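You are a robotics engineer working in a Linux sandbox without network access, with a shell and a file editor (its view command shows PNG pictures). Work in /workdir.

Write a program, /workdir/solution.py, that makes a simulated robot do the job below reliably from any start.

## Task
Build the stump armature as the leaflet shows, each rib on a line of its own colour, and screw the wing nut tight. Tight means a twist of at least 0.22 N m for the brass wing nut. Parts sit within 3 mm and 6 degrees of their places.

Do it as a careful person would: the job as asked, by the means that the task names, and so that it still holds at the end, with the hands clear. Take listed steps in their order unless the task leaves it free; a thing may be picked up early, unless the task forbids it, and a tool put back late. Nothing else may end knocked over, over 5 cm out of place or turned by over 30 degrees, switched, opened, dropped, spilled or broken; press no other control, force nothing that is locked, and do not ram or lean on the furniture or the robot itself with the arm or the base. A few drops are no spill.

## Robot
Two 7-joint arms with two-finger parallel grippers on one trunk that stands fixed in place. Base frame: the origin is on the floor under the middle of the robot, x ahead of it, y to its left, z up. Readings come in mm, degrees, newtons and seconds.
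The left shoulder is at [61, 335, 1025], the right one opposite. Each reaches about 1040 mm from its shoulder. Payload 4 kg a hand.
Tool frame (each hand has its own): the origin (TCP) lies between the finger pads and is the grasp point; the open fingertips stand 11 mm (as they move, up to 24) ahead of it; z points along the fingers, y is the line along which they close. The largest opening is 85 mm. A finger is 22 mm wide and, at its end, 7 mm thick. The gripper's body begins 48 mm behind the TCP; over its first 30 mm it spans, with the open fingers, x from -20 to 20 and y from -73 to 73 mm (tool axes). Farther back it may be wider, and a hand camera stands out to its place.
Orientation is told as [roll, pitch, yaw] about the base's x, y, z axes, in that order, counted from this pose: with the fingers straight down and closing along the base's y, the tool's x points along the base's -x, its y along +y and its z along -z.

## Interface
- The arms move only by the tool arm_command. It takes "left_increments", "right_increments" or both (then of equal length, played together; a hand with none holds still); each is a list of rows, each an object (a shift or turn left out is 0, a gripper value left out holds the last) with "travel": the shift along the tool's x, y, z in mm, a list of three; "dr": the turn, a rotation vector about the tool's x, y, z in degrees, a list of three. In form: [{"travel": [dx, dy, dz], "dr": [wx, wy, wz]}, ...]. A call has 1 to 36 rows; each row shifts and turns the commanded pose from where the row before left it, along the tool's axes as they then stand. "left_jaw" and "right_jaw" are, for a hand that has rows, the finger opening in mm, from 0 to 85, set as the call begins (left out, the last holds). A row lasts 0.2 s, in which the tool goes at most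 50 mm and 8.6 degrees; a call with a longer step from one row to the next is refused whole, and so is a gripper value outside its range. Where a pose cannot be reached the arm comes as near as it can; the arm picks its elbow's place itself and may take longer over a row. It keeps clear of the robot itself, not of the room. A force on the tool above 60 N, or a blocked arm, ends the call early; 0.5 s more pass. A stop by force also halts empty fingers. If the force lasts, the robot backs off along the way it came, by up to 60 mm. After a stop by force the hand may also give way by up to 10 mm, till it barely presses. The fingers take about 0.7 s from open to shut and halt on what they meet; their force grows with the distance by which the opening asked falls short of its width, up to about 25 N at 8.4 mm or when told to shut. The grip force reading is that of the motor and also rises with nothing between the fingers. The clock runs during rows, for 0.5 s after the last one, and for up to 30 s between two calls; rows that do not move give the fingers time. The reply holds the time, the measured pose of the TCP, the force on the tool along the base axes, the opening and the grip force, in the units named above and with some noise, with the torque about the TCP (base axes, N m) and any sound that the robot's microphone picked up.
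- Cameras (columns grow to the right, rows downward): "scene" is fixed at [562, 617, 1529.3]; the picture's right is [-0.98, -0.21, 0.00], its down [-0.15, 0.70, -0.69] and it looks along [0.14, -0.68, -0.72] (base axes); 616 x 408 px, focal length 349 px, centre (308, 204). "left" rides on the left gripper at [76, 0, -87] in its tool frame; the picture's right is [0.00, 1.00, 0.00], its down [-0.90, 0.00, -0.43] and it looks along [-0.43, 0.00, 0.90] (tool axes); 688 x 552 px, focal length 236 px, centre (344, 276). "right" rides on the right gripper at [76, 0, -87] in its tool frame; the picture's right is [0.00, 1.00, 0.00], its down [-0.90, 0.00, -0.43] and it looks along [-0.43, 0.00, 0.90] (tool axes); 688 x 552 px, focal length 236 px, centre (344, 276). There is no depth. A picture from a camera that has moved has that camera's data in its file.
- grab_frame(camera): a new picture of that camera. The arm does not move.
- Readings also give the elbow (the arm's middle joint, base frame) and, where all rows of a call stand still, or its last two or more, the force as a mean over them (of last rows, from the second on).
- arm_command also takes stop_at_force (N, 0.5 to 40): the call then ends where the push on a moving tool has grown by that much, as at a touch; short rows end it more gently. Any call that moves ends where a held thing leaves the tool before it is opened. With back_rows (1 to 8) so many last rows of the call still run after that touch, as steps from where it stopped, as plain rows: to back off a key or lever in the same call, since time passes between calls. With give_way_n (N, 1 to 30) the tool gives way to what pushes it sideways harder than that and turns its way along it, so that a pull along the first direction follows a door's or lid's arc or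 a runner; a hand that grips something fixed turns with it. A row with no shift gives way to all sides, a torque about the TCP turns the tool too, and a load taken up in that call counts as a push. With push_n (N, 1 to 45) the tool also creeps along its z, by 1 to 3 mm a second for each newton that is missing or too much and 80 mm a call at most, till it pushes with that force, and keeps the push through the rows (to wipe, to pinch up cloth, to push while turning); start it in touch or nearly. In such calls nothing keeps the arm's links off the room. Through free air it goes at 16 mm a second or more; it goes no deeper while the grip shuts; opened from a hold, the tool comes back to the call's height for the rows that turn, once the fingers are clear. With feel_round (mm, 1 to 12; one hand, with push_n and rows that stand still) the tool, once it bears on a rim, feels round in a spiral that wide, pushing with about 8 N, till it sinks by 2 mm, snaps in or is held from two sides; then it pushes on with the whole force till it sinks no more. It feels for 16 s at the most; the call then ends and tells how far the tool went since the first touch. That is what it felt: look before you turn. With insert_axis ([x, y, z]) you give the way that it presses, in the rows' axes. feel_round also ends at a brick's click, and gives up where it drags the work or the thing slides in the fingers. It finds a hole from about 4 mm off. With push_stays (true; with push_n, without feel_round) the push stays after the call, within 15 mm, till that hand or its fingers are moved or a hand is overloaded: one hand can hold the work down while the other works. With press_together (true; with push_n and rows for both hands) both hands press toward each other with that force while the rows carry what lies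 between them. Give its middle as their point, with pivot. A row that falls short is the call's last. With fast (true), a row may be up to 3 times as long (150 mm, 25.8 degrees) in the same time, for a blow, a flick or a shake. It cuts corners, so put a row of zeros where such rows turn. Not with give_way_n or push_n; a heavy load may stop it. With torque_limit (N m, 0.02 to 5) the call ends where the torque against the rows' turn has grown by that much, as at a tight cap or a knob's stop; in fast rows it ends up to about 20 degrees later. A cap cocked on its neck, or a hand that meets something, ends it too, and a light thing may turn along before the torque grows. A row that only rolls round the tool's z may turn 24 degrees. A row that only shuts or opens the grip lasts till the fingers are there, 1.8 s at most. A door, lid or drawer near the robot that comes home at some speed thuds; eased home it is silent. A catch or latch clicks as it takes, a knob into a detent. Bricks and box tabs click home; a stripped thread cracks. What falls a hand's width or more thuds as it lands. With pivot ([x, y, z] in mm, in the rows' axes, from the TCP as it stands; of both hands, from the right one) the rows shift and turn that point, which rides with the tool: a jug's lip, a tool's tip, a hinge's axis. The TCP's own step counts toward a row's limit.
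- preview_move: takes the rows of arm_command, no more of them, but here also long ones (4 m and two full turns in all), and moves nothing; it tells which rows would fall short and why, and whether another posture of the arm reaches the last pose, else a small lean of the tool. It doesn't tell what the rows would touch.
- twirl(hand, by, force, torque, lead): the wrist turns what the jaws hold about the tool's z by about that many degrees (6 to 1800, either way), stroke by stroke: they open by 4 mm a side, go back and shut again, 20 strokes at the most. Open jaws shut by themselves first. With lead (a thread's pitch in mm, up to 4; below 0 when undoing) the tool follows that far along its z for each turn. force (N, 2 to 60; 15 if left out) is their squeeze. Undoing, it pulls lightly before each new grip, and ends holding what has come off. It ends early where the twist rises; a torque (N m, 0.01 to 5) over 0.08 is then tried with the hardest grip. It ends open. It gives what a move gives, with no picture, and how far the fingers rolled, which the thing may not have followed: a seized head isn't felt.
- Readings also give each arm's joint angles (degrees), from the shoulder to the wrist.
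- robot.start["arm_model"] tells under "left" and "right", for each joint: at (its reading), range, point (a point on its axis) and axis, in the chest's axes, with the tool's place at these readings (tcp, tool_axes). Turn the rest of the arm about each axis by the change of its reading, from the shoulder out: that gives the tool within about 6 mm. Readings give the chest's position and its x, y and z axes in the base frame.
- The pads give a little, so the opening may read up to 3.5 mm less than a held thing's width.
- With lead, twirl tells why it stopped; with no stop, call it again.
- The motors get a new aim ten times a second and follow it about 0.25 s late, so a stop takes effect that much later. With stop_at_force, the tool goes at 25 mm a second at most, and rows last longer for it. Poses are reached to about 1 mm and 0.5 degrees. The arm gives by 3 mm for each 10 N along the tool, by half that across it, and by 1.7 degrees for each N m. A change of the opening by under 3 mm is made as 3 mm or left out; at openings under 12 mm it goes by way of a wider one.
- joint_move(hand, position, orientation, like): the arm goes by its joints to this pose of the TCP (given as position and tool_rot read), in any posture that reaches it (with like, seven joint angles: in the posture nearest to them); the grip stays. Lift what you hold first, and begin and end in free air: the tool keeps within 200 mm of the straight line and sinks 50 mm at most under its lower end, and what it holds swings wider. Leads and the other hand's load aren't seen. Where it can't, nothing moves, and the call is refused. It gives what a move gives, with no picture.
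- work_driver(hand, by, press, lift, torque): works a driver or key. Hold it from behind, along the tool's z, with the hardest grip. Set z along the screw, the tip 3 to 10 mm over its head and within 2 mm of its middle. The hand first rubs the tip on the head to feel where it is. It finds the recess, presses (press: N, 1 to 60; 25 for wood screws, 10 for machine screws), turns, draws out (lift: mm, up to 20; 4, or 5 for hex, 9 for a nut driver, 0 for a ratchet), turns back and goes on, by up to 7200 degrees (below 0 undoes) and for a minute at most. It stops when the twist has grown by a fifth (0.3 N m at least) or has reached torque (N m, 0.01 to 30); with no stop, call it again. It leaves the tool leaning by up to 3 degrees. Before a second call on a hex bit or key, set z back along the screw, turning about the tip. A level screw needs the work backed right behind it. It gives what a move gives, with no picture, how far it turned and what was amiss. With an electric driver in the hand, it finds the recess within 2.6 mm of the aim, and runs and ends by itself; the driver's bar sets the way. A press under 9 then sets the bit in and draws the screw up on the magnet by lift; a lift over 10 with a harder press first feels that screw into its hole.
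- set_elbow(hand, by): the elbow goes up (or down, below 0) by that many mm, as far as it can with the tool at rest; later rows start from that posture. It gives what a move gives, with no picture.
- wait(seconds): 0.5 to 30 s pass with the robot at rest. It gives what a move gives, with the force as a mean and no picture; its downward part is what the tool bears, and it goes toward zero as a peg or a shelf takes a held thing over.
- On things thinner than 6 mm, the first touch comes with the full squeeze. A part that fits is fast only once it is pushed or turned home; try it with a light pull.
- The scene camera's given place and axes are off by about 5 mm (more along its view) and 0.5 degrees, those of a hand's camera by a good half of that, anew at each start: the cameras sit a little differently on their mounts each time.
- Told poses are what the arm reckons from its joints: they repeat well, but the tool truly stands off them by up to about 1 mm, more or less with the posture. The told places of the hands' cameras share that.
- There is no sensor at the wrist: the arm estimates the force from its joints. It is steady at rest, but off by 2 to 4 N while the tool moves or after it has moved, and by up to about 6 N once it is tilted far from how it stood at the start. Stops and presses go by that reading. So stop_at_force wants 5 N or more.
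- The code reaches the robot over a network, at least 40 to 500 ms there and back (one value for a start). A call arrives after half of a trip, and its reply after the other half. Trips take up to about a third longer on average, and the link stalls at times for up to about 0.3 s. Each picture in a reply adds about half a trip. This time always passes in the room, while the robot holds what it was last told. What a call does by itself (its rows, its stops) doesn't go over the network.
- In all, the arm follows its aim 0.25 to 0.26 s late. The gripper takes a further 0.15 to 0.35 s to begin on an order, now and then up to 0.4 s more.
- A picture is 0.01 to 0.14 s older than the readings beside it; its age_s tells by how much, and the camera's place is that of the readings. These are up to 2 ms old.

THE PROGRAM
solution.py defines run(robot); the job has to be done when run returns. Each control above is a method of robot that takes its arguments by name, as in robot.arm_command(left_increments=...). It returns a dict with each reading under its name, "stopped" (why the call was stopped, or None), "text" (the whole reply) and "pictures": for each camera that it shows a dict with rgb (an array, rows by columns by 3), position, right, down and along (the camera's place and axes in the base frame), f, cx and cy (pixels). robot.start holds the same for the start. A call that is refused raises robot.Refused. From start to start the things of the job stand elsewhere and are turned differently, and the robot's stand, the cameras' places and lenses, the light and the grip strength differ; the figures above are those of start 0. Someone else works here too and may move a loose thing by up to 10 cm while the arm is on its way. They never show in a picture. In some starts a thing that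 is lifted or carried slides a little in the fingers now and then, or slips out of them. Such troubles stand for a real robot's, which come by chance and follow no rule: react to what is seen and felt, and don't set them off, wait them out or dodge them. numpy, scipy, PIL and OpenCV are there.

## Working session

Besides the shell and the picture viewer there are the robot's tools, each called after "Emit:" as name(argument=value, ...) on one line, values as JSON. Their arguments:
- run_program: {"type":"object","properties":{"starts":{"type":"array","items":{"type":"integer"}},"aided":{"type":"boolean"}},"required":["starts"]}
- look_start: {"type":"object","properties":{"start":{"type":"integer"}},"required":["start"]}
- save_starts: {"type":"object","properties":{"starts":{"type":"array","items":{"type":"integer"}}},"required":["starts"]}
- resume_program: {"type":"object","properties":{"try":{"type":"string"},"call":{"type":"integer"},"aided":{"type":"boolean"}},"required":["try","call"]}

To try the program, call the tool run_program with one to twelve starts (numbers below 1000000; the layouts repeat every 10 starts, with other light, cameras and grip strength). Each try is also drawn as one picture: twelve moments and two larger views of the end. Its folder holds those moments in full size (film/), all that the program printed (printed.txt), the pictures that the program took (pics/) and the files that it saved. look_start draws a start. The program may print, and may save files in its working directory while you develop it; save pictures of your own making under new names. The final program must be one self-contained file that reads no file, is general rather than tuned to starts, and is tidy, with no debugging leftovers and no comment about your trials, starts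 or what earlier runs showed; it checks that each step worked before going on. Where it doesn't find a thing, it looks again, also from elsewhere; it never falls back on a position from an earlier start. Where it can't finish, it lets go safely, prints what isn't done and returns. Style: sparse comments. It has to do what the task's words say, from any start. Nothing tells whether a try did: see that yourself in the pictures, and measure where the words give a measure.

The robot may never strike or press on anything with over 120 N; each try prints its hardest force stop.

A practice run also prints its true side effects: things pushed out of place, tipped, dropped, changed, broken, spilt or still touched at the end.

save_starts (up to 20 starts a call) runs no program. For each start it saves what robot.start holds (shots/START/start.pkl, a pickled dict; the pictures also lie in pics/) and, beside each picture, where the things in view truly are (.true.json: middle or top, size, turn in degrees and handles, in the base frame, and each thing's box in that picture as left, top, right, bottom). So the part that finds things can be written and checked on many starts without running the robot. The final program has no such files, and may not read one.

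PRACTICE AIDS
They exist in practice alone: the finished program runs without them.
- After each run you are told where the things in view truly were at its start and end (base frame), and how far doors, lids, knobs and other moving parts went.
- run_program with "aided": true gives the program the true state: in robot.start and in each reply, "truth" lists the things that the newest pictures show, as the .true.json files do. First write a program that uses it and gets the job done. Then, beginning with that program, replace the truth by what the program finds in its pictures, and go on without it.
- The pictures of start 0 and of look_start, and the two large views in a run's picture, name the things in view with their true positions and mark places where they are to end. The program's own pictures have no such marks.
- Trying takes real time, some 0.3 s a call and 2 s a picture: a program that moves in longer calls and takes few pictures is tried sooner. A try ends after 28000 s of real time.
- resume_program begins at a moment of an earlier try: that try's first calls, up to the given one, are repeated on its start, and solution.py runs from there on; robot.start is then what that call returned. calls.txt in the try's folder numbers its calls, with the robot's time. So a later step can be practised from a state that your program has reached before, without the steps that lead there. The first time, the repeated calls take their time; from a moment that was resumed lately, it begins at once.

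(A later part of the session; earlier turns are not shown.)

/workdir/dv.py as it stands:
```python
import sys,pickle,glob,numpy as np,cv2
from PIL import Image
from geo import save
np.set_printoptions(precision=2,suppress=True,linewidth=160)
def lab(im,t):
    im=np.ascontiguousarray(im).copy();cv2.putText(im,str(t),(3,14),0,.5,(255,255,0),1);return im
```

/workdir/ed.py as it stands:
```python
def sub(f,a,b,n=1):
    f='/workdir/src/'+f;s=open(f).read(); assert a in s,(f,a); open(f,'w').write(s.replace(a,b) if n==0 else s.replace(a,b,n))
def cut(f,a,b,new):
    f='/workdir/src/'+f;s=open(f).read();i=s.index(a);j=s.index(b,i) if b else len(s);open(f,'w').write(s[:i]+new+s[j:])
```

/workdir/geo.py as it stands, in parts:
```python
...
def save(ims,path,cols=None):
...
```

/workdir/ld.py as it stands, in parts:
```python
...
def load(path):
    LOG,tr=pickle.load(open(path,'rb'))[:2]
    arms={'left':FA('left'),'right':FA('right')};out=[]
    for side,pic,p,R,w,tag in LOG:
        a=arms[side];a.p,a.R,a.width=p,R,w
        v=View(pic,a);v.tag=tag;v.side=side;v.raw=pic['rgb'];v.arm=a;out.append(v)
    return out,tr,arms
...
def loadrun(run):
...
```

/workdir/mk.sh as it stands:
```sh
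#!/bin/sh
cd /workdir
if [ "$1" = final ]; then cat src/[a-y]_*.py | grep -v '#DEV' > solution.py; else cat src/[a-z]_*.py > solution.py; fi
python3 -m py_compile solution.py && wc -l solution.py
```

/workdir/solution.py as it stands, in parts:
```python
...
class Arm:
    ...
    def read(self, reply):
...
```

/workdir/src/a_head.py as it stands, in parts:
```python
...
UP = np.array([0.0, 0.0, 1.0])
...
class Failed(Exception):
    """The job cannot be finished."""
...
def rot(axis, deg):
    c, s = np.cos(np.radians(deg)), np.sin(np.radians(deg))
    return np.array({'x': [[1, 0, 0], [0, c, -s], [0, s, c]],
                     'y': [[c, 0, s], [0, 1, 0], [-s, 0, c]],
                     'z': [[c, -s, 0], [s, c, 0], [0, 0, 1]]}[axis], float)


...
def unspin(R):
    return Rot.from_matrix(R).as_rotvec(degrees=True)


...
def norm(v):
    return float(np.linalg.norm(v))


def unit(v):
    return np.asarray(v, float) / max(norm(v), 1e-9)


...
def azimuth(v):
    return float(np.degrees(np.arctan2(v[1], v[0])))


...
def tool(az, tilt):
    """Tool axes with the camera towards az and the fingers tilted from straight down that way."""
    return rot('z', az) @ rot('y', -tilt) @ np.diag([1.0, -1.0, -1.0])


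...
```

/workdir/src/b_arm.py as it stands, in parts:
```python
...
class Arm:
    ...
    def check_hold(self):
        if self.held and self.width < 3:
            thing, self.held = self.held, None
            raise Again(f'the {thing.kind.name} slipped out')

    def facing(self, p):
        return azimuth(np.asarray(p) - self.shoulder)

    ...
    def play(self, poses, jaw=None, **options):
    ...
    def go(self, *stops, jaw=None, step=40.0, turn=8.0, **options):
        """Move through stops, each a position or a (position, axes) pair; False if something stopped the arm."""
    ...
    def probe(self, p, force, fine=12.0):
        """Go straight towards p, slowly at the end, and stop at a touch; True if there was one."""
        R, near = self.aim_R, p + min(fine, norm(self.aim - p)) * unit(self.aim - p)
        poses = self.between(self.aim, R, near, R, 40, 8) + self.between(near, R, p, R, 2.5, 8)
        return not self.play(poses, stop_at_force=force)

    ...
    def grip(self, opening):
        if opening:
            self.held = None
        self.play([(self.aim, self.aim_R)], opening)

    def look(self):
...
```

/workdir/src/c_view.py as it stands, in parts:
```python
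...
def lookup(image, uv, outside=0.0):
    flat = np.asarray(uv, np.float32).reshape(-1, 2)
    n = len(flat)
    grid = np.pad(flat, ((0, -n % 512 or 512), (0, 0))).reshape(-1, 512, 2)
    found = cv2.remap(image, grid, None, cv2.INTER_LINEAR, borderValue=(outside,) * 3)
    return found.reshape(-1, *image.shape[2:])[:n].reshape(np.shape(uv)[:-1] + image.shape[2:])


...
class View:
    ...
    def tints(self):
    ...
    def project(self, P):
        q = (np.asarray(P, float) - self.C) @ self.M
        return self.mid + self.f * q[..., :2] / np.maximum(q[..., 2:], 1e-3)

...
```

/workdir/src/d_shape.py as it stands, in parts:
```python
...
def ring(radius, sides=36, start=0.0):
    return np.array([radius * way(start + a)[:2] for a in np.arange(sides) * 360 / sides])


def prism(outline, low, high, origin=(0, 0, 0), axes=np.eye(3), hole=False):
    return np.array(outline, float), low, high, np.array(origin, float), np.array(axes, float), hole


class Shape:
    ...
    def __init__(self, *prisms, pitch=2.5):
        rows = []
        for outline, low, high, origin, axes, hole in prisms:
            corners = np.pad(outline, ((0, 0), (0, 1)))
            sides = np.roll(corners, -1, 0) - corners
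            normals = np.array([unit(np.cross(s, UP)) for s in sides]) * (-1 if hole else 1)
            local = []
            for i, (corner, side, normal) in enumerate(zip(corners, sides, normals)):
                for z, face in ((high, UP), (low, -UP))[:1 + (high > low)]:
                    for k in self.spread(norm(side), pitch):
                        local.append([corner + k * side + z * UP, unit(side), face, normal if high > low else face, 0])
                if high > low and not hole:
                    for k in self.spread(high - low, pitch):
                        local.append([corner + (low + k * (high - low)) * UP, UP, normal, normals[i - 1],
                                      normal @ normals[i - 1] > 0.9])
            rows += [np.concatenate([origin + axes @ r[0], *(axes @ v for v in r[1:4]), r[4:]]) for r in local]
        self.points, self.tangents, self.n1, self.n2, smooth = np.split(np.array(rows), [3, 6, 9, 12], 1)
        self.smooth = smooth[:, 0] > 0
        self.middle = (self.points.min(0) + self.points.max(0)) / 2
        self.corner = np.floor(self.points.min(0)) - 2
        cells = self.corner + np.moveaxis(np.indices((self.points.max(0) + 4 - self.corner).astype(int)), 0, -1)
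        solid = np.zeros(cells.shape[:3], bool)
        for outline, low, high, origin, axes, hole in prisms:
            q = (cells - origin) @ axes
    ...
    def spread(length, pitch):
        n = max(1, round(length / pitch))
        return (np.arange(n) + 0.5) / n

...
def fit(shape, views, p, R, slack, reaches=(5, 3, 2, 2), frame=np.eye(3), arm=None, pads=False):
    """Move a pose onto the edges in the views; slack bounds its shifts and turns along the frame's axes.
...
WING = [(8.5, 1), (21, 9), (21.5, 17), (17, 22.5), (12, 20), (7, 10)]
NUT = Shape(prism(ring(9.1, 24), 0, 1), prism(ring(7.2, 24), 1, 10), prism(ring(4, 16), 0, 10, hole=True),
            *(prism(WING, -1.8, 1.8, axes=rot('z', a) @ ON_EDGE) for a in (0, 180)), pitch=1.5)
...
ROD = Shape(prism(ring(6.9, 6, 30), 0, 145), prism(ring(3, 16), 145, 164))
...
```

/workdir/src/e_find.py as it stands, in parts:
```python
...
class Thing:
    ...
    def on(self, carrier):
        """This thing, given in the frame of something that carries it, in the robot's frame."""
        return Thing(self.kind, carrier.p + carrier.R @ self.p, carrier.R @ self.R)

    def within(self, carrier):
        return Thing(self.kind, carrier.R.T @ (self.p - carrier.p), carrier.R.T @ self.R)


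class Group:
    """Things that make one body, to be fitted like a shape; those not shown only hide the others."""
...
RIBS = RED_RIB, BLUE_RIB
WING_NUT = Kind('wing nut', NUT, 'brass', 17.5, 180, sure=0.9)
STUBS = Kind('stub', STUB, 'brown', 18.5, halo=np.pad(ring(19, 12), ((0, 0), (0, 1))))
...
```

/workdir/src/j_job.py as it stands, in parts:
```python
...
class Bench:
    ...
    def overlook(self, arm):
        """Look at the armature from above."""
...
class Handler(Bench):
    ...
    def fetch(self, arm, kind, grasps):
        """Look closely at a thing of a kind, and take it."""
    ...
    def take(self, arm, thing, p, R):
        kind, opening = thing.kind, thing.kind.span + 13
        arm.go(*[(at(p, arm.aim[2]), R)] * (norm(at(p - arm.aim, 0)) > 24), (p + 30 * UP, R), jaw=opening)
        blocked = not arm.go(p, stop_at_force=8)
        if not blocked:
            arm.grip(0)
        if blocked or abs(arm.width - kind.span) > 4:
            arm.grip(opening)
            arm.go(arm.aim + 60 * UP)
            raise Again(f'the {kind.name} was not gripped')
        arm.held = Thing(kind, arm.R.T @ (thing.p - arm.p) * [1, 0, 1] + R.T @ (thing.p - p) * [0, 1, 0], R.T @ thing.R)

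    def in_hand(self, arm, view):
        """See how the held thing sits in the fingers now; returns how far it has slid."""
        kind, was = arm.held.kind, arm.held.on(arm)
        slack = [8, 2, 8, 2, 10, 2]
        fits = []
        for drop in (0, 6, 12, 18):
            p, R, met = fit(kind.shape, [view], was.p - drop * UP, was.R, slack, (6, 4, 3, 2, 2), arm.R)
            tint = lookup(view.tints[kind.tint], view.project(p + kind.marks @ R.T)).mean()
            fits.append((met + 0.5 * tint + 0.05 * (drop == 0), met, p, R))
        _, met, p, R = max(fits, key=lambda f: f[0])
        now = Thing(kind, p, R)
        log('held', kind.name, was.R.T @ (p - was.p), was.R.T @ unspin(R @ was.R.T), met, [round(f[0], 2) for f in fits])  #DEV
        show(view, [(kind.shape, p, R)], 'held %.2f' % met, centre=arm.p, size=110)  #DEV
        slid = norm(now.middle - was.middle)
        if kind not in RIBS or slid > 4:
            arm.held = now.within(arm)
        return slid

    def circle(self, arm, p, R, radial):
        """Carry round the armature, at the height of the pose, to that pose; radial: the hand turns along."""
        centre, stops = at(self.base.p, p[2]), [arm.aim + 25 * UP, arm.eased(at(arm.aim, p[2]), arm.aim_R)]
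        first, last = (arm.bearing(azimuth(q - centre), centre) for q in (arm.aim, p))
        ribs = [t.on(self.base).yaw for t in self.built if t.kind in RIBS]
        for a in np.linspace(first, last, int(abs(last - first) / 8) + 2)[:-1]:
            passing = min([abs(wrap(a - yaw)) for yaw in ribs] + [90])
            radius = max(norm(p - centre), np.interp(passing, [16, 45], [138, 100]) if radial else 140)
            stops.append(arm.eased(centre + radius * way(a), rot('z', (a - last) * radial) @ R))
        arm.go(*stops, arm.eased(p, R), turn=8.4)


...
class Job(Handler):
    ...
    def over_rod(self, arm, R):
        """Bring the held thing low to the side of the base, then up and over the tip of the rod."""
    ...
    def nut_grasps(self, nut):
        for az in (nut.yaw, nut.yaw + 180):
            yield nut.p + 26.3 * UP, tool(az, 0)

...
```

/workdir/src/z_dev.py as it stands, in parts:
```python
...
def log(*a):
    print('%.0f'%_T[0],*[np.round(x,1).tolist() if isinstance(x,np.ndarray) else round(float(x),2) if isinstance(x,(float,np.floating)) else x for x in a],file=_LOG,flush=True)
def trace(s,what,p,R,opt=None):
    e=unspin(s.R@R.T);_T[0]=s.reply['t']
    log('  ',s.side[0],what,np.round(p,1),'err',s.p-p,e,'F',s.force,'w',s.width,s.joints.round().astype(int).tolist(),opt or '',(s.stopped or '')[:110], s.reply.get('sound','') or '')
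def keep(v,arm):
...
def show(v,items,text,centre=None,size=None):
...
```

```bash
cd /workdir; cat ld.py
```

```text
from dv import *
import glob as _g
for _f in sorted(_g.glob('/workdir/src/[a-y]_*.py')): exec(compile(open(_f).read(),_f,'exec'))
class FA:
    def __init__(s,side): s.side=side;s.mount=np.zeros(6);s.wood=None
def load(path):
    LOG,tr=pickle.load(open(path,'rb'))[:2]
    arms={'left':FA('left'),'right':FA('right')};out=[]
    for side,pic,p,R,w,tag in LOG:
        a=arms[side];a.p,a.R,a.width=p,R,w
        v=View(pic,a);v.tag=tag;v.side=side;v.raw=pic['rgb'];v.arm=a;out.append(v)
    return out,tr,arms
S6=[10,11,12,13,14,15,16,18]
def T(tr,name): return [t for t in tr if name in t['name']]
def pick(vs,side,tag): return [v for v in vs if v.side==side and v.tag.startswith(tag)]
def u8(x,lo,hi): return (np.clip((x-lo)/(hi-lo),0,1)*255).astype(np.uint8)
def overlay(v,items,half=None,sc=4,c=None,size=None):
    c=items[0][1]+items[0][2]@items[0][0].points.mean(0) if c is None else c
    uv=v.project(c);half=half or 50
    x0,y0=np.round(uv-half).astype(int)
    if size: sc=size/(2*half)
    M=np.array([[sc,0,-x0*sc+(sc-1)/2],[0,sc,-y0*sc+(sc-1)/2]])
    im=cv2.warpAffine(u8(np.clip(v.rgb,0,9)**.7,0,1.35),M,(int(2*half*sc),)*2,flags=cv2.INTER_CUBIC)
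    for sh,p,R in items:
        P,_=sh.edges(v,p,R)
        if len(P)==0: continue
        for q in v.project(p+P@R.T)@M[:,:2].T+M[:,2]: cv2.circle(im,tuple(np.round(q).astype(int).tolist()),1,(0,255,0),-1)
    return im
def loadc(s):
    vs,tr,arms=load('runs/006_start%d/log.pkl'%s)
    B=T(tr,'base')[0];b=at(B['centre'],764)
    for side in ('left','right'):
        V=pick(vs,side,'base')+pick(vs,side,'survey')[:1]
        p,R,q=fit(LINES,V,b,rot('z',B['yaw']),[30,30,0,0,0,30],(8,5,3,2),arm=arms[side])
        p,R,q=fit(LINES,V,p,R,[30,30,2,0,0,30],(8,6,4,3,2,2),arm=arms[side],pads=True)
        for v in vs:
            if v.side==side: v.remount(arms[side].mount);v.free=v.past_hand(v.free.shape)
        arms[side].base=p,R,q
    return vs,tr,arms
def loadrun(run):
    import geo,os
    d=glob.glob('/workdir/runs/%s*'%run)[0]
    meta=pickle.load(open(d+'/views.pkl','rb'))
    files=[f for f in sorted(glob.glob(d+'/pics/*.png'),key=lambda f:int(os.path.basename(f).split('_')[0])) if not os.path.basename(f).startswith('000') and 'scene' not in f][-len(meta):]
    st=pickle.load(open(d+'/state.pkl','rb')) if os.path.exists(d+'/state.pkl') else {}
    class L:
        def __len__(s): return len(meta)
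        def __getitem__(s,i):
            side,p,R,w,mount,wood,t=meta[i][:7]
            a=FA(side);a.p,a.R,a.width,a.mount,a.wood=p,R,w,st[side][0] if side in st else mount,wood
            if side in st: a.base,a.yaw=st[side][2:4]
            pic=geo.cam(files[i]);v=View(pic,a);v.raw=pic['rgb'];v.arm=a;v.side=side;v.t=t;v.n=i;v.file=files[i];return v
    return L()
def log(*a): pass
def show(*a,**k): pass
```

```bash
cd /workdir; cat > rs.py <<'EOF'
#!/usr/bin/env python3
"""rs.py RUN STEP [extra.py] : solution.py that resumes at a step of a run; prints the call number"""
import sys,pickle,base64,os
run,step=sys.argv[1],int(sys.argv[2])
os.system('./mk.sh')
st=pickle.load(open('runs/%s/states.pkl'%run,'rb'))[step]
calls=[l.split() for l in open('runs/%s/calls.txt'%run)]
c=[c for c in calls if c[3]!='grab_frame' and float(c[1])<=st['t']+0.35][-1]
s=open('solution.py').read()+'\nimport base64\nRESUME=pickle.loads(base64.b64decode(%r))\n'%base64.b64encode(pickle.dumps(st))
for f in sys.argv[3:]: s+=open(f).read()
open('solution.py','w').write(s)
print('try',run,'call',c,'t',st['t'])
EOF
chmod +x rs.py; ./rs.py 011_start0 13; ./rs.py 011_start4 13; grep -A28 'STEP 13' runs/011_start4/log.txt | cut -c1-250
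```

```text
1141 solution.py
try 011_start0 call ['267', '576.5', 's', 'arm_command'] t 576.5
1141 solution.py
try 011_start4 call ['261', '565.9', 's', 'arm_command'] t 565.9
566 STEP 13
569    l play [644.9, -80.8, 1060.0] err [-0.3, 0.0, 0.3] [-0.0, 0.0, -0.1] F [2.0, -0.9, -1.5] w 69.6 [37, 27, 3, 94, -22, 4, 22]   
571    l play [572.4, 149.6, 1060.1] err [-0.1, -0.4, 0.7] [0.0, -0.0, 0.1] F [2.5, -2.9, -1.3] w 69.6 [-47, 22, -69, 120, -7, 0, 32]   
576    l jump [500.0, 380.0, 1060.0] err [0.3, 0.4, 0.4] [0.0, 0.0, 0.0] F [0.5, -0.7, -1.0] w 69.6 [-8, 12, -1, 92, -1, 67, 8]   
579    r play [637.8, -132.9, 985.0] err [-0.3, -0.5, -0.2] [-0.1, 0.2, -0.2] F [0.8, 0.4, -1.9] w 70.0 [14, 28, -6, 87, 5, 41, -4]   
579 sight [689.3, -112.9, 763.5] [-2.4, 1.5, -0.5] -0.14 0.78
579 fetch wing nut [541.2, -354.0, 740.0] -50.0 19.65
584    r play [541.2, -354.0, 975.0] err [1.4, 0.8, -0.8] [0.1, -0.2, 0.1] F [0.2, -1.4, 0.3] w 50.0 [5, 27, 13, 85, -6, 68, -41]   
586    r play [541.2, -354.0, 826.3] err [-0.3, -0.2, 0.3] [-0.2, 0.2, 0.1] F [-0.5, -0.9, -0.7] w 50.0 [4, 38, 11, 97, -9, 46, -39]   
586 spot wing nut [542.0, -354.3, 740.0] 131.99 0.35 0.86
589    r play [542.0, -354.3, 796.3] err [-0.4, -0.4, 0.5] [0.2, -0.1, -0.2] F [-0.4, -2.6, 0.0] w 31.1 [3, 41, 10, 98, -10, 42, -36]   
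591    r play [542.0, -354.3, 766.3] err [0.1, 0.0, -0.1] [0.1, -0.0, -0.1] F [-0.3, -0.9, 0.5] w 31.1 [3, 44, 9, 99, -11, 38, -36] {'stop_at_force': 8}  
592    r play [542.0, -354.3, 766.3] err [0.0, 0.0, 0.0] [0.1, -0.0, -0.1] F [-0.3, -0.9, 0.6] w 17.8 [3, 44, 9, 99, -11, 37, -36]   
596    r play [689.2, -262.9, 975.3] err [-1.0, 0.5, -0.3] [0.0, 0.0, 0.2] F [-0.2, -0.4, -1.3] w 17.8 [4, 49, -6, 44, 4, 87, 11]   
596 held wing nut [-2.7, 0.0, 1.4] [0.0, 2.2, -0.1] 0.83 [np.float32(1.38), np.float32(1.24), np.float32(0.97), np.float32(0.81)]
596 sight [690.6, -113.2, 763.4] [1.3, -0.3, -0.1] -0.32 0.82
599    r play [688.9, -113.8, 974.0] err [0.4, 0.1, -0.4] [-0.3, 0.1, -0.1] F [0.3, -2.3, -0.9] w 17.8 [18, 62, -4, 18, 4, 103, -1]   
599 held wing nut [-0.9, 0.1, 1.2] [-0.1, 0.6, -0.2] 0.84 [np.float32(1.38), np.float32(1.22), np.float32(0.9), np.float32(0.8)]
601    r play [688.3, -113.8, 957.8] err [0.0, -0.1, 1.2] [0.4, -0.0, -0.0] F [-0.1, -1.5, -0.7] w 17.8 [18, 61, -5, 22, 4, 100, -1]   
602    r play [688.3, -113.8, 957.8] err [0.2, -0.1, -0.6] [-0.2, 0.2, -0.0] F [-0.1, -1.7, -0.3] w 17.8 [18, 62, -4, 21, 4, 100, -1]   
603    r play [688.3, -113.8, 957.8] err [0.2, -0.1, -0.5] [-0.2, 0.2, -0.0] F [0.0, -1.7, -0.2] w 17.8 [18, 62, -4, 21, 4, 100, -1]   
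605    r play [688.4, -113.9, 941.5] err [-0.4, 0.1, 13.5] [-0.0, -0.1, -0.0] F [0.0, -1.3, 0.7] w 17.8 [18, 61, -5, 23, 4, 99, -1] {'stop_at_force': 5} stopped in row 3 (right hand): the force on the tool changed by as much as was asked; the command
605 nut down [-0.3, -0.0, 167.8]
609    r play [688.0, -113.8, 955.0] err [0.4, -0.2, 0.0] [-0.0, -0.2, 0.2] F [1.5, -2.0, 3.9] w 17.8 [16, 61, -15, 23, 13, 99, 87] {'push_n': 4}  
616    r play [688.4, -114.0, 955.0] err [-0.9, 1.3, 0.0] [0.2, -0.2, 0.2] F [0.3, -0.3, 4.3] w 17.8 [20, 60, 7, 25, -6, 98, -88] {'push_n': 4, 'torque_limit': 0.3}  
616 stroke 0 [687.5, -112.7, 955.0] [0.25, -0.47, -0.06] 17.8
622    r play [687.5, -112.7, 955.0] err [0.2, -1.3, -3.0] [-0.1, 0.2, -0.3] F [0.2, -0.8, -1.0] w 51.4 [15, 61, -21, 24, 18, 98, 86]   
632    r play [687.5, -112.7, 955.0] err [0.7, -0.9, -3.7] [-0.2, 0.0, -0.6] F [0.6, -0.8, 5.4] w 0.0 [20, 60, 3, 25, -2, 98, -90] {'push_n': 4, 'torque_limit': 0.3}  
632 stroke 1 [688.2, -113.6, 951.3] [0.22, -0.35, -0.13] 0.0
```

```bash
cd /workdir; cat > t18.py <<'EOF'
from ld import *
L=loadrun('011_start0')
ims=[]
for i in range(len(L)):
    v=L[i]
    if 597<v.t<686:
        c=v.p+10*v.R[:,2] if v.t<676 else np.array([674,-112,925.])
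        uv=v.project(c);half=70;x0,y0=np.round(uv-half).astype(int);sc=480/(2*half)
        M=np.array([[sc,0,-x0*sc],[0,sc,-y0*sc]])
        im=cv2.warpAffine(v.raw,M,(480,480),flags=cv2.INTER_CUBIC)
        cv2.putText(im,'%d t%.0f'%(i,v.t),(2,14),0,.5,(255,0,0),1);ims.append(im)
while len(ims)%4: ims.append(ims[0]*0)
from PIL import Image
Image.fromarray(np.vstack([np.hstack(ims[i:i+4]) for i in range(0,len(ims),4)])).save('v/nut.jpg',quality=90)
print(len(ims))
EOF
python3 t18.py
```

```text
8
```

View /workdir/v/nut.jpg

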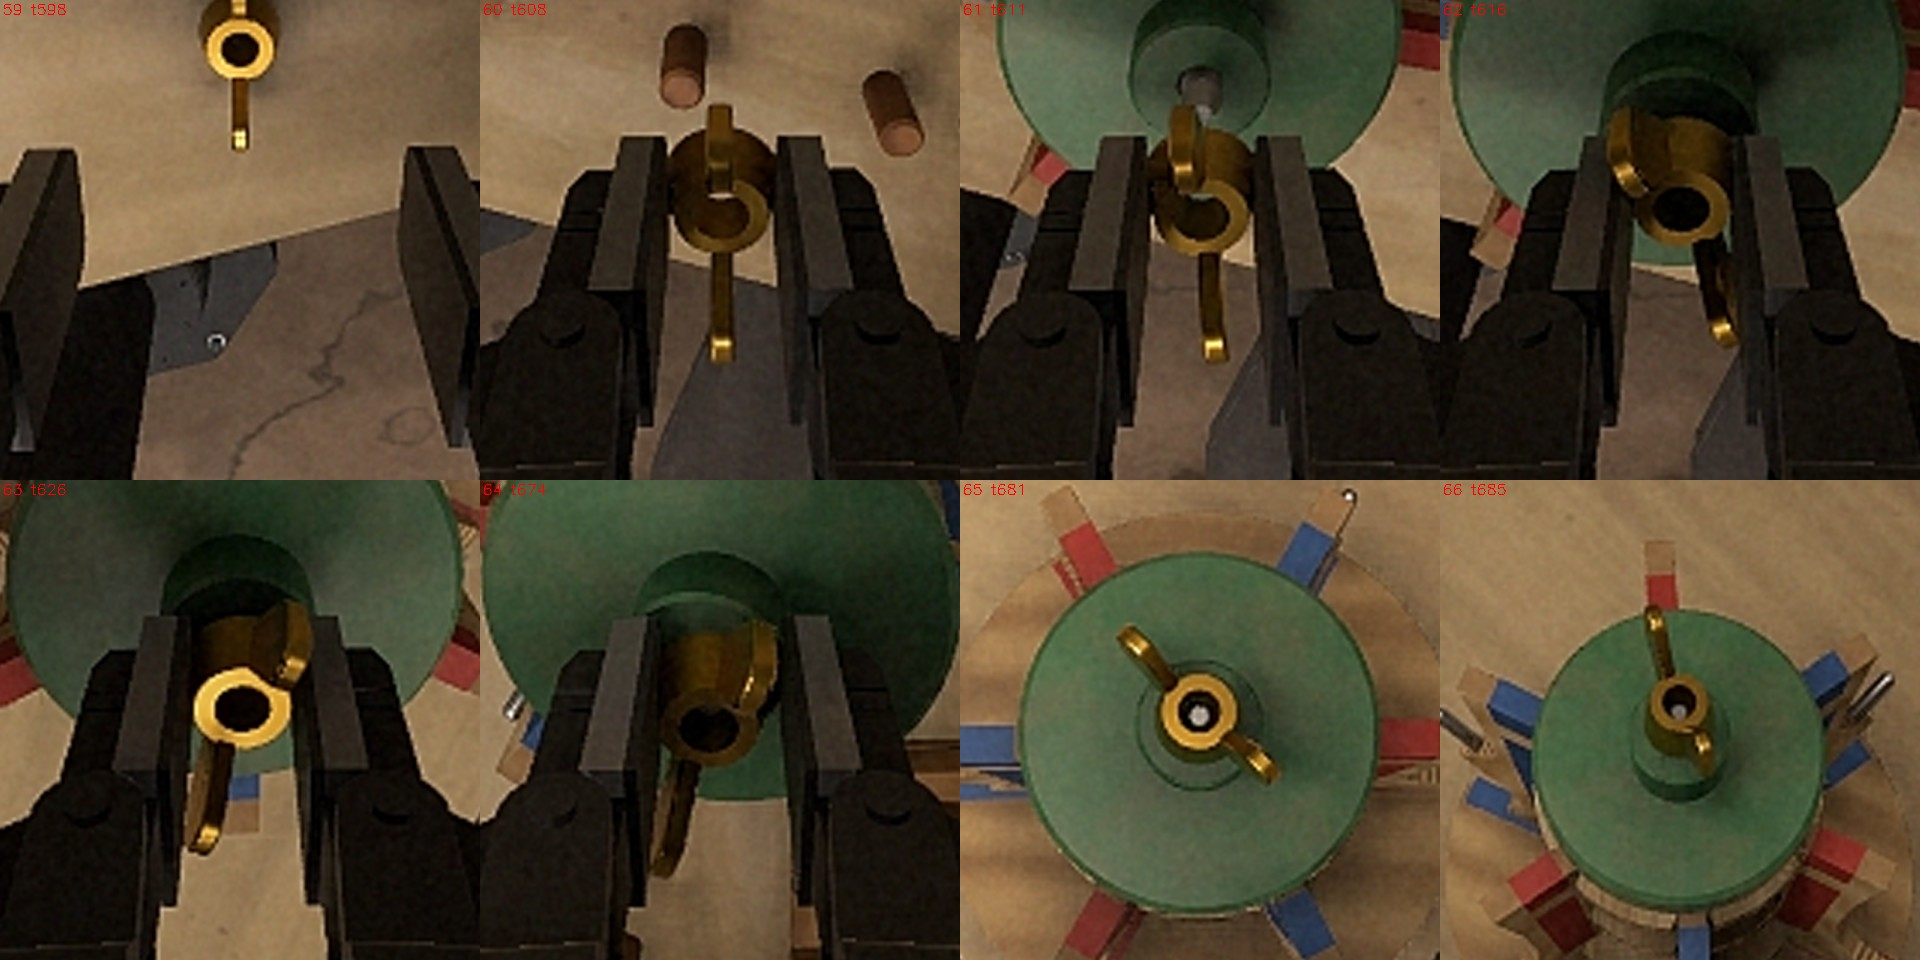

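```bash
cd /workdir; cat > p1.py <<'EOF'
from ed import *
sub('d_shape.py','''axes=np.eye(3), hole=False):
    return np.array(outline, float), low, high, np.array(origin, float), np.array(axes, float), hole''','''axes=np.eye(3), hole=False, taper=0.0):
    return np.array(outline, float), low, high, np.array(origin, float), np.array(axes, float), hole, taper''')
cut('d_shape.py','''        for outline, low, high, origin, axes, hole in prisms:
            corners''','''            rows += [np''','''        for outline, low, high, origin, axes, hole, taper in prisms:
            corners = np.pad(outline, ((0, 0), (0, 1)))
            sides, rises = np.roll(corners, -1, 0) - corners, max(high - low, 1e-6) * UP - taper * corners
            normals = np.array([unit(n) for n in np.cross(sides, rises)]) * (-1 if hole else 1)
            local = []
            for i, (corner, side, rise, normal) in enumerate(zip(corners, sides, rises, normals)):
                for z, size, face in ((high, 1 - taper, UP), (low, 1, -UP))[:1 + (high > low)]:
                    for k in self.spread(norm(side), pitch):
                        local.append([size * (corner + k * side) + z * UP, unit(side), face,
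                                      normal if high > low else face, 0])
                if high > low and not hole:
                    for k in self.spread(high - low, pitch):
                        local.append([corner + low * UP + k * rise, unit(rise), normal, normals[i - 1],
                                      normal @ normals[i - 1] > 0.9])
''')
sub('d_shape.py','''        for outline, low, high, origin, axes, hole in prisms:
            q = (cells - origin) @ axes
''','''        for outline, low, high, origin, axes, hole, taper in prisms:
            q = (cells - origin) @ axes
            q[..., :2] /= 1 - taper * np.clip((q[..., 2:] - low) / max(high - low, 1), 0, 1)
''')
sub('d_shape.py','prism(ring(9.1, 24), 0, 1), prism(ring(7.2, 24), 1, 10), prism','prism(ring(9.3, 24), 0, 10, taper=0.21), prism')
sub('b_arm.py','self.width < 3:','self.width < 1:')
sub('e_find.py',"'brass', 17.5, 180","'brass', 3.6, 180")
sub('j_job.py','nut.p + 26.3 * UP','nut.p + 35 * UP')
sub('j_job.py','abs(arm.width - kind.span) > 4:','not max(1, kind.span - 4) < arm.width < kind.span + 4:')
cut('j_job.py','''        kind, was = arm.held.kind''','''    def circle''','''        kind, was = arm.held.kind, arm.held.on(arm)
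        pads = Thing(None, arm.p + 12 * arm.R[:, 2], rot('z', azimuth(arm.R[:, 1]) - 90))
        body, fits = Group([was.within(pads)]), []
        for drop in (0, 6, 12, 18):
            p, R, met = fit(body, [view], pads.p - drop * UP, pads.R, [1.5, 1, 20, 2, 10, 2], (6, 4, 3, 2, 2), pads.R)
            now = was.within(pads).on(Thing(None, p, R))
            tint = lookup(view.tints[kind.tint], view.project(now.p + kind.marks @ now.R.T)).mean()
            fits.append((met + 0.5 * tint + 0.05 * (drop == 0), met, now))
        _, met, now = max(fits, key=lambda f: f[0])
        log('held', kind.name, pads.R.T @ (now.p - was.p), pads.R.T @ unspin(now.R @ was.R.T), met, np.array([f[0] * 10 for f in fits]))  #DEV
        show(view, [(kind.shape, now.p, now.R)], 'held %.2f' % met, centre=arm.p, size=110)  #DEV
        slid = norm(now.middle - was.middle)
        if kind not in RIBS or slid > 4:
            arm.held = now.within(arm)
        return slid

''')
sub('z_dev.py',"'F',s.force,'w'","'F',s.force,'T',s.reply[s.side+'_torque'][2],'w'")
sub('z_dev.py',"(s.stopped or '')[:110]","(s.stopped or '')[:75]")
EOF
python3 p1.py; cat > exp1.py <<'EOF'

def tr(job,rep):
    log('TRUTH',*[(t['name'][:9],np.round(t.get('centre',t.get('top',[0])),1).tolist(),t.get('yaw')) for t in rep.get('truth',[]) if 'nut' in t['name'] or 'base' in t['name'] or 'crown' in t['name']])
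def screw_on(self):
    arm=self.right
    self.fetch(arm, WING_NUT, self.nut_grasps)
    az = arm.facing(self.base.p)
    self.over_rod(arm, tool(az+80, 0))
    arm.probe(arm.aim - 16 * UP, 5)
    log('nut down', arm.held.on(arm).p - self.base.p)
    show(arm.look(), [(NUT, arm.held.on(arm).p, arm.held.on(arm).R)], 'nut');tr(self,arm.reply)
    def roll(by, n, down=0, still=0):
        return [(arm.aim-down*k*UP, arm.aim_R @ rot('z', by*k)) for k in [0] * still + list(np.linspace(0, 1, n+1)[1:])]
    arm.play(roll(180,20,1.0),torque_limit=0.25)
    log(arm.reply['text'])
    z=arm.aim.copy()
    arm.probe(arm.aim+5*UP,5)
    arm.go(z)
    for stroke in range(30):
        arm.held=None
        arm.play(roll(-180,8,0,3),52)
        if stroke%4==0: show(arm.look(), [(ROD, self.base.p, self.base.R)], 'turn', centre=arm.p, size=80);tr(self,arm.reply)
        arm.grip(0)
        if not arm.play(roll(180,18,0.5),torque_limit=0.15): break
    log(arm.reply['text'])
    show(arm.look(), [(ROD, self.base.p, self.base.R)], 'turn', centre=arm.p, size=80);tr(self,arm.reply)
    arm.play(roll(-6,2)+[(arm.aim,arm.aim_R@rot('z',-6))]*3)
    for k in range(14):
        r=roll(3,2)
        arm.play(r+[r[-1]]*3)
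        if abs(arm.reply['right_torque'][2])>.5: break
    log(arm.reply['text'])
    arm.grip(52)
    show(arm.look(), [(ROD, self.base.p, self.base.R)], 'turn', centre=arm.p, size=80);tr(self,arm.reply)
    arm.go(arm.aim+30*UP)
    self.overlook(arm)
    raise Failed('end')
Job.screw_on=screw_on
EOF
./rs.py 011_start0 13 exp1.py; python3 - <<'EOF'
import json,glob
print(open(glob.glob('/workdir/shots/*/pics/*right.true.json')[0]).read()[:500])
EOF
```

```text
1143 solution.py
try 011_start0 call ['267', '576.5', 's', 'arm_command'] t 576.5
{"time_s": 0.0, "things": [{"name": "armature base", "centre": [636.0, -103.0, 834.0], "size": [216.0, 216.0, 189.0], "yaw": -98.0, "tilt": 0, "foot_top_z": [740.0, 929.0], "box": [364, 247, 489, 355]}, {"name": "large slotted disc", "centre": [641.0, 105.0, 752.0], "size": [111.0, 112.0, 24.0], "yaw": -90.0, "tilt": 0, "foot_top_z": [740.0, 764.0], "box": [502, 276, 569, 330]}, {"name": "spacer tube", "centre": [728.0, 204.0, 750.0], "size": [24.0, 23.0, 20.0], "yaw": -85.0, "tilt": 0, "foot_to
```

Emit:
resume_program(try="011_start0", call=267, aided=true)

```text
start 0: the program ran to its end; ended at 698 s after 55 calls; force stops 0; side effects: none; picture: runs/012_start0/film.png
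truly, at the start (base frame, mm): armature base middle [673.0, -114.0, 834.0], turned -81.0 degrees; large slotted disc middle [610.0, 103.0, 752.0], turned -88.0 degrees; spacer tube middle [706.0, 210.0, 750.0], turned -76.0 degrees; small slotted disc middle [607.0, 262.0, 752.0], turned -55.0 degrees; spacer tube middle [719.0, 265.0, 750.0], turned -106.0 degrees; small slotted disc middle [780.0, 89.0, 752.0], turned -32.0 degrees; spacer tube middle [667.0, 358.0, 750.0], turned -82.0 degrees; red root rib middle [754.0, -302.0, 811.0], turned -1.0 degrees; blue branch rib middle [749.0, -440.0, 811.0], turned -1.0 degrees; red root rib middle [753.0, -348.0, 811.0], turned -1.0 degrees; blue branch rib middle [749.0, -486.0, 811.0], turned -1.0 degrees; red root rib middle [753.0, -394.0, 811.0], turned -1.0 degrees; blue branch rib middle [748.0, -532.0, 811.0], turned -1.0 degrees; branch stub middle [601.0, -273.0, 762.0], turned -105.0 degrees; branch stub middle [608.0, -363.0, 762.0], turned -89.0 degrees; branch stub middle [608.0, -412.0, 762.0], turned -96.0 degrees
truly, at the end (base frame, mm): armature base middle [673.0, -113.0, 834.0], turned -81.0 degrees; large slotted disc middle [673.0, -113.0, 796.0], turned -140.0 degrees; small slotted disc middle [673.0, -113.0, 884.0], turned -140.0 degrees; small slotted disc middle [673.0, -113.0, 840.0], turned -80.0 degrees; red root rib middle [614.0, -91.0, 829.0], turned 160.0 degrees; blue branch rib middle [663.0, -52.0, 830.0], turned 99.0 degrees; red root rib middle [722.0, -73.0, 829.0], turned 39.0 degrees; blue branch rib middle [627.0, -151.0, 829.0], turned -140.0 degrees; red root rib middle [684.0, -176.0, 829.0], turned -81.0 degrees; blue branch rib middle [729.0, -134.0, 829.0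], turned -21.0 degrees; branch stub middle [601.0, -273.0, 762.0], turned -105.0 degrees; branch stub middle [608.0, -363.0, 762.0], turned -89.0 degrees; branch stub middle [608.0, -412.0, 762.0], turned -96.0 degrees; crown ring middle [673.0, -113.0, 903.0], turned -121.0 degrees; brass wing nut middle [673.0, -113.0, 935.0], turned -120.0 degrees; rib rack middle [750.0, -417.0, 751.0], turned -91.0 degrees
Not done: end
```

```bash
cd /workdir; cut -c1-330 runs/012_start0/log.txt | sed 's/^\(.\{0,230\}\).*/\1/' | tail -n +8
```

```text
594    r play [547.8, -369.8, 975.0] err [0.1, 0.9, -0.4] [0.1, 0.1, -0.0] F [0.9, -1.2, 1.4] T 0.05 w 50.4 [-3, 28, 3, 83, -2, 69, -11]   
596    r play [547.8, -369.8, 835.0] err [-0.2, 0.7, -0.5] [0.1, 0.1, -0.0] F [0.2, -1.1, 0.0] T 0.1 w 50.4 [-3, 38, 3, 95, -3, 48, -10]   
596 spot wing nut [547.5, -369.8, 740.0] 161.95 0.48 0.94
598    r play [547.5, -369.8, 805.0] err [0.1, 0.3, 0.3] [0.1, -0.1, 0.1] F [1.6, -1.9, -0.3] T 0.02 w 16.4 [-3, 40, 3, 96, -3, 43, -11]   
600    r play [547.5, -369.8, 775.0] err [-0.0, 0.5, 0.0] [0.0, -0.1, 0.0] F [1.2, -0.7, 0.4] T 0.04 w 16.4 [-3, 44, 3, 97, -3, 39, -10] {'stop_at_force': 8}  
602    r play [547.5, -369.8, 775.0] err [0.2, 0.5, 0.2] [0.0, -0.1, 0.0] F [1.2, -0.6, 0.5] T 0.04 w 3.6 [-3, 44, 3, 97, -3, 39, -10]   
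608    r play [673.4, -262.4, 984.2] err [0.3, -1.1, 0.3] [-0.3, -0.0, -0.2] F [0.4, -2.2, 0.0] T 0.03 w 3.6 [-3, 49, -27, 47, 20, 88, 84]   
608 held wing nut [0.2, 0.0, -5.2] [0.0, -0.7, -0.1] 0.56 [8.0, 7.5, 6.900000095367432, 7.0]
608 sight [673.6, -112.6, 764.4] [0.2, -0.2, 0.2] -0.21 0.86
611    r play [673.6, -112.8, 989.4] err [-0.3, -0.2, -0.9] [0.0, 0.2, 0.1] F [0.8, -2.5, 0.7] T 0.07 w 3.6 [13, 55, -25, 32, 20, 95, 74]   
611 held wing nut [0.6, -0.3, -0.1] [-0.2, -1.2, 0.2] 0.85 [11.100000381469727, 9.800000190734863, 9.399999618530273, 8.899999618530273]
614    r play [673.8, -113.0, 974.5] err [0.8, 0.5, 0.6] [-0.0, -0.1, 0.1] F [1.6, -1.3, 0.9] T 0.03 w 3.6 [12, 55, -26, 36, 19, 91, 73]   
615    r play [673.8, -113.0, 974.5] err [-0.0, 0.0, 0.4] [0.1, -0.1, -0.0] F [1.9, -1.8, -0.4] T 0.04 w 3.6 [11, 54, -26, 36, 19, 91, 73]   
618    r play [673.8, -113.0, 958.7] err [-0.7, -0.1, 4.4] [-0.1, -0.1, 0.1] F [2.6, -1.1, 0.7] T 0.07 w 3.6 [11, 54, -26, 39, 19, 89, 73] {'stop_at_force': 5} stopped in row 6 (right hand): the force on the tool changed by as muc
618 nut down [-0.6, -0.1, 158.3]
618 TRUTH ('armature ', [673.0, -113.0, 834.0], -81.0)
623    r play [673.1, -113.1, 962.1] err [0.5, -1.6, 0.6] [-0.5, 0.6, -0.2] F [0.4, -5.2, 0.5] T 0.07 w 3.6 [21, 53, 7, 38, -7, 89, -97] {'torque_limit': 0.25}  
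623 t: 623.4
left_position: [500.0, 379.7, 1060.0]
left_tool_rot: [-0.1, 9.9, 179.7]
left_wrist_force: [-0.5, 0.3, 0.2]
left_torque: [-0.11, -0.02, -0.11]
left_gripper_width: 70.0
left_finger_force: 0.0
left_joint angles: [-7.6, 11.5, -0.2, 91.8, -1.2, 66.9, 8.1]
left_elbow: [143.0, 346.0, 1436.9]
right_position: [673.6, -114.7, 962.7]
right_tool_rot: [0.4, -1.5, 99.5]
right_wrist_force: [0.4, -5.2, 0.5]
right_torque: [0.15, 0.36, 0.07]
right_gripper_width: 3.6
right_finger_force: 21.5
right_joint angles: [20.6, 53.1, 7.0, 38.0, -7.1, 89.4, -96.8]
right_elbow: [377.1, -216.9, 1277.1]
right joints allow a turn about the tool's z of: [80.0, -290.0]
chest position: [-0.2, -0.1, 1024.8]
chest axes: [[1.0, 0.0, 0.0001], [0.0, 1.0, 0.0001], [-0.0001, -0.0001, 1.0]]
625    r play [673.1, -113.1, 967.1] err [0.5, -1.5, -4.4] [-0.6, 0.7, -0.3] F [2.6, -3.8, 0.2] T 0.06 w 3.6 [21, 53, 7, 38, -7, 90, -97] {'stop_at_force': 5} stopped in row 3 (right hand): the force on the tool changed by as much
626    r play [673.1, -113.1, 962.1] err [0.4, -1.6, 0.6] [0.1, -0.3, 0.2] F [0.6, -6.6, 0.8] T 0.03 w 3.6 [21, 53, 7, 38, -7, 89, -97]   
632    r play [673.4, -114.5, 962.6] err [0.2, 3.2, -0.6] [0.4, -0.1, 0.3] F [0.1, -2.6, 0.7] T 0.0 w 52.0 [6, 59, -49, 37, 38, 93, 66]   
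632 TRUTH ('armature ', [673.0, -113.0, 834.0], -81.0)
635    r play [673.4, -114.5, 962.6] err [-0.3, 3.2, -0.3] [0.4, -0.1, 0.1] F [-2.1, -3.2, 1.1] T 0.04 w 3.6 [6, 59, -48, 37, 38, 93, 66]   
640    r play [673.4, -114.5, 962.1] err [0.5, -1.5, -0.1] [0.3, -0.2, -0.4] F [3.1, -7.9, 2.3] T 0.07 w 3.6 [13, 54, -19, 38, 14, 89, -105] {'torque_limit': 0.15}  
645    r play [673.4, -114.5, 962.1] err [-0.4, 3.4, -0.0] [0.6, -0.4, 0.2] F [1.3, -1.2, 1.1] T 0.02 w 52.0 [6, 59, -52, 38, 41, 93, 65]   
647    r play [673.4, -114.5, 962.1] err [-0.5, 3.2, 0.5] [0.5, -0.4, -0.1] F [0.6, -0.9, 0.8] T 0.06 w 3.6 [6, 59, -52, 38, 41, 93, 65]   
652    r play [673.4, -114.5, 961.6] err [1.2, -1.7, 0.9] [0.1, -0.0, -0.4] F [0.4, -5.2, 0.7] T 0.01 w 3.6 [12, 55, -23, 37, 17, 90, -106] {'torque_limit': 0.15}  
658    r play [673.4, -114.5, 961.6] err [0.2, 3.3, 1.0] [0.4, -0.1, 0.1] F [0.3, -1.8, 1.3] T -0.03 w 52.0 [6, 60, -52, 37, 42, 94, 65]   
660    r play [673.4, -114.5, 961.6] err [-0.3, 3.7, 0.6] [0.4, 0.0, -0.1] F [-1.4, -2.0, 0.9] T -0.07 w 3.6 [6, 60, -52, 37, 42, 94, 65]   
661    r play [673.4, -114.5, 961.1] err [0.1, 3.6, 1.1] [1.2, -5.2, 172.5] F [0.8, -2.4, -0.1] T -0.08 w 3.6 [6, 59, -50, 37, 40, 93, 58] {'torque_limit': 0.15} stopped in row 3 (right hand): the torque grew by the amount asked; 
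661 t: 660.9
left_position: [500.1, 379.9, 1059.9]
left_tool_rot: [-0.1, 9.9, 179.7]
left_wrist_force: [-0.1, -0.1, 0.4]
left_torque: [-0.14, -0.03, -0.04]
left_gripper_width: 70.0
left_finger_force: 0.1
left_joint angles: [-7.6, 11.5, -0.2, 91.8, -1.3, 66.9, 8.1]
left_elbow: [143.0, 346.0, 1436.9]
right_position: [673.5, -110.9, 962.2]
right_tool_rot: [-0.2, 2.0, -87.9]
right_wrist_force: [0.8, -2.4, -0.1]
right_torque: [0.39, 0.07, -0.08]
right_gripper_width: 3.6
right_finger_force: 20.9
right_joint angles: [5.9, 59.3, -50.5, 37.4, 39.9, 93.3, 58.0]
right_elbow: [418.1, -301.0, 1244.0]
right joints allow a turn about the tool's z of: [250.0, -120.0]
chest position: [-0.1, -0.0, 1024.8]
chest axes: [[1.0, 0.0, 0.0], [0.0, 1.0, 0.0], [0.0, 0.0, 1.0]]
stopped in row 3 (right hand): the torque grew by the amount asked; the commanded pose is now the measured one
661 TRUTH ('armature ', [673.0, -113.0, 834.0], -81.0)
664    r play [673.5, -110.9, 962.2] err [-0.2, 0.1, 0.0] [-0.1, 0.3, -0.2] F [-0.3, -2.2, -0.8] T -0.11 w 3.6 [6, 60, -51, 37, 40, 94, 64]   
666    r play [673.5, -110.9, 962.2] err [-0.4, -0.1, 0.0] [-0.0, 0.2, 0.2] F [-0.7, -1.3, 0.2] T 0.07 w 3.6 [6, 59, -51, 37, 40, 94, 61]   
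667    r play [673.5, -110.9, 962.2] err [-0.4, -0.1, 0.0] [0.1, 0.1, 0.2] F [1.3, -2.0, 0.0] T 0.11 w 3.6 [6, 59, -50, 38, 40, 93, 58]   
669    r play [673.5, -110.9, 962.2] err [-0.3, -0.1, 0.0] [0.1, -0.0, 0.1] F [1.9, -3.3, 0.2] T 0.08 w 3.6 [6, 59, -50, 38, 39, 93, 55]   
671    r play [673.5, -110.9, 962.2] err [-0.3, -0.1, 0.0] [0.1, -0.1, 0.3] F [1.0, -2.0, 0.0] T 0.1 w 3.6 [6, 59, -49, 38, 39, 93, 53]   
673    r play [673.5, -110.9, 962.2] err [-0.1, -0.1, 0.0] [0.1, 0.1, 0.3] F [1.4, -2.4, -0.6] T 0.09 w 3.6 [6, 59, -49, 38, 38, 93, 50]   
675    r play [673.5, -110.9, 962.2] err [0.0, -0.1, -0.1] [0.1, -0.1, 0.3] F [1.9, -2.9, -0.1] T -0.02 w 3.6 [6, 59, -48, 38, 38, 92, 47]   
677    r play [673.5, -110.9, 962.2] err [0.1, -0.1, 0.0] [0.0, 0.1, 0.2] F [1.2, -2.1, -0.8] T -0.03 w 3.6 [6, 59, -48, 38, 37, 93, 44]   
679    r play [673.5, -110.9, 962.2] err [0.0, 0.0, -0.2] [0.0, -0.1, 0.1] F [1.0, -2.9, 0.0] T -0.04 w 3.6 [6, 58, -47, 38, 37, 92, 41]   
681    r play [673.5, -110.9, 962.2] err [0.2, 0.0, -0.1] [0.0, -0.0, 0.2] F [0.3, -1.0, 0.1] T 0.08 w 3.6 [7, 58, -46, 37, 36, 93, 38]   
683    r play [673.5, -110.9, 962.2] err [0.1, 0.0, -0.1] [0.0, -0.1, 0.1] F [3.0, -1.1, 0.3] T 0.04 w 3.6 [7, 58, -46, 38, 36, 92, 35]   
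685    r play [673.5, -110.9, 962.2] err [0.2, 0.0, -0.1] [-0.0, -0.1, 0.3] F [4.3, -0.4, -0.1] T 0.01 w 4.0 [7, 58, -45, 38, 36, 92, 33]   
687    r play [673.5, -110.9, 962.2] err [0.3, 0.0, -0.1] [-0.1, -0.4, 0.2] F [4.8, -1.7, -0.6] T -0.04 w 4.0 [6, 58, -47, 38, 37, 92, 29]   
689    r play [673.5, -110.9, 962.2] err [0.4, 0.0, -0.1] [-0.0, -0.3, 0.1] F [4.6, -0.5, 0.6] T -0.02 w 4.0 [6, 58, -47, 38, 37, 92, 26]   
691    r play [673.5, -110.9, 962.2] err [0.8, -0.1, -0.1] [-0.0, -0.3, 0.2] F [3.7, -1.2, 0.9] T 0.1 w 4.0 [6, 58, -46, 38, 36, 92, 23]   
691 t: 690.6
left_position: [500.1, 379.9, 1059.9]
left_tool_rot: [-0.1, 9.9, 179.7]
left_wrist_force: [0.0, 0.1, 0.5]
left_mean force: [-0.16, -0.05, 0.56]
left_torque: [-0.13, -0.05, -0.02]
left_gripper_width: 70.0
left_finger_force: 0.1
left_joint angles: [-7.6, 11.5, -0.2, 91.8, -1.3, 66.9, 8.1]
left_elbow: [143.0, 346.0, 1436.9]
right_position: [674.3, -111.0, 962.1]
right_tool_rot: [-1.1, 1.6, -123.7]
right_wrist_force: [3.7, -1.2, 0.9]
right_mean force: [3.73, -1.17, 0.99]
right_torque: [0.09, -0.05, 0.1]
right_gripper_width: 4.0
right_finger_force: 20.5
right_joint angles: [6.5, 58.2, -46.3, 38.0, 36.3, 92.0, 23.2]
right_elbow: [414.0, -297.0, 1249.9]
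right joints allow a turn about the tool's z of: [210.0, -160.0]
chest position: [0.0, -0.0, 1024.8]
chest axes: [[1.0, 0.0, -0.0001], [0.0, 1.0, 0.0], [0.0001, 0.0, 1.0]]
692    r play [673.5, -110.9, 962.2] err [-0.8, -0.4, 0.1] [-0.1, 0.0, 0.2] F [1.6, -2.4, 1.7] T 0.08 w 52.4 [7, 58, -46, 38, 36, 92, 23]   
692 TRUTH ('armature ', [673.0, -113.0, 834.0], -81.0)
694    r play [673.5, -110.9, 992.2] err [-0.3, -0.1, -0.9] [-0.1, 0.0, 0.2] F [0.6, -2.7, 0.2] T -0.03 w 52.4 [8, 58, -46, 32, 36, 97, 25]   
698    r play [619.9, -131.7, 985.0] err [-0.4, 0.0, -0.4] [0.1, 0.0, 0.0] F [0.2, -0.8, 2.5] T 0.12 w 70.4 [-7, 32, -42, 90, 34, 44, -26]   
698 sight [673.8, -112.2, 763.9] [0.2, 0.3, -0.5] 0.16 0.82
```

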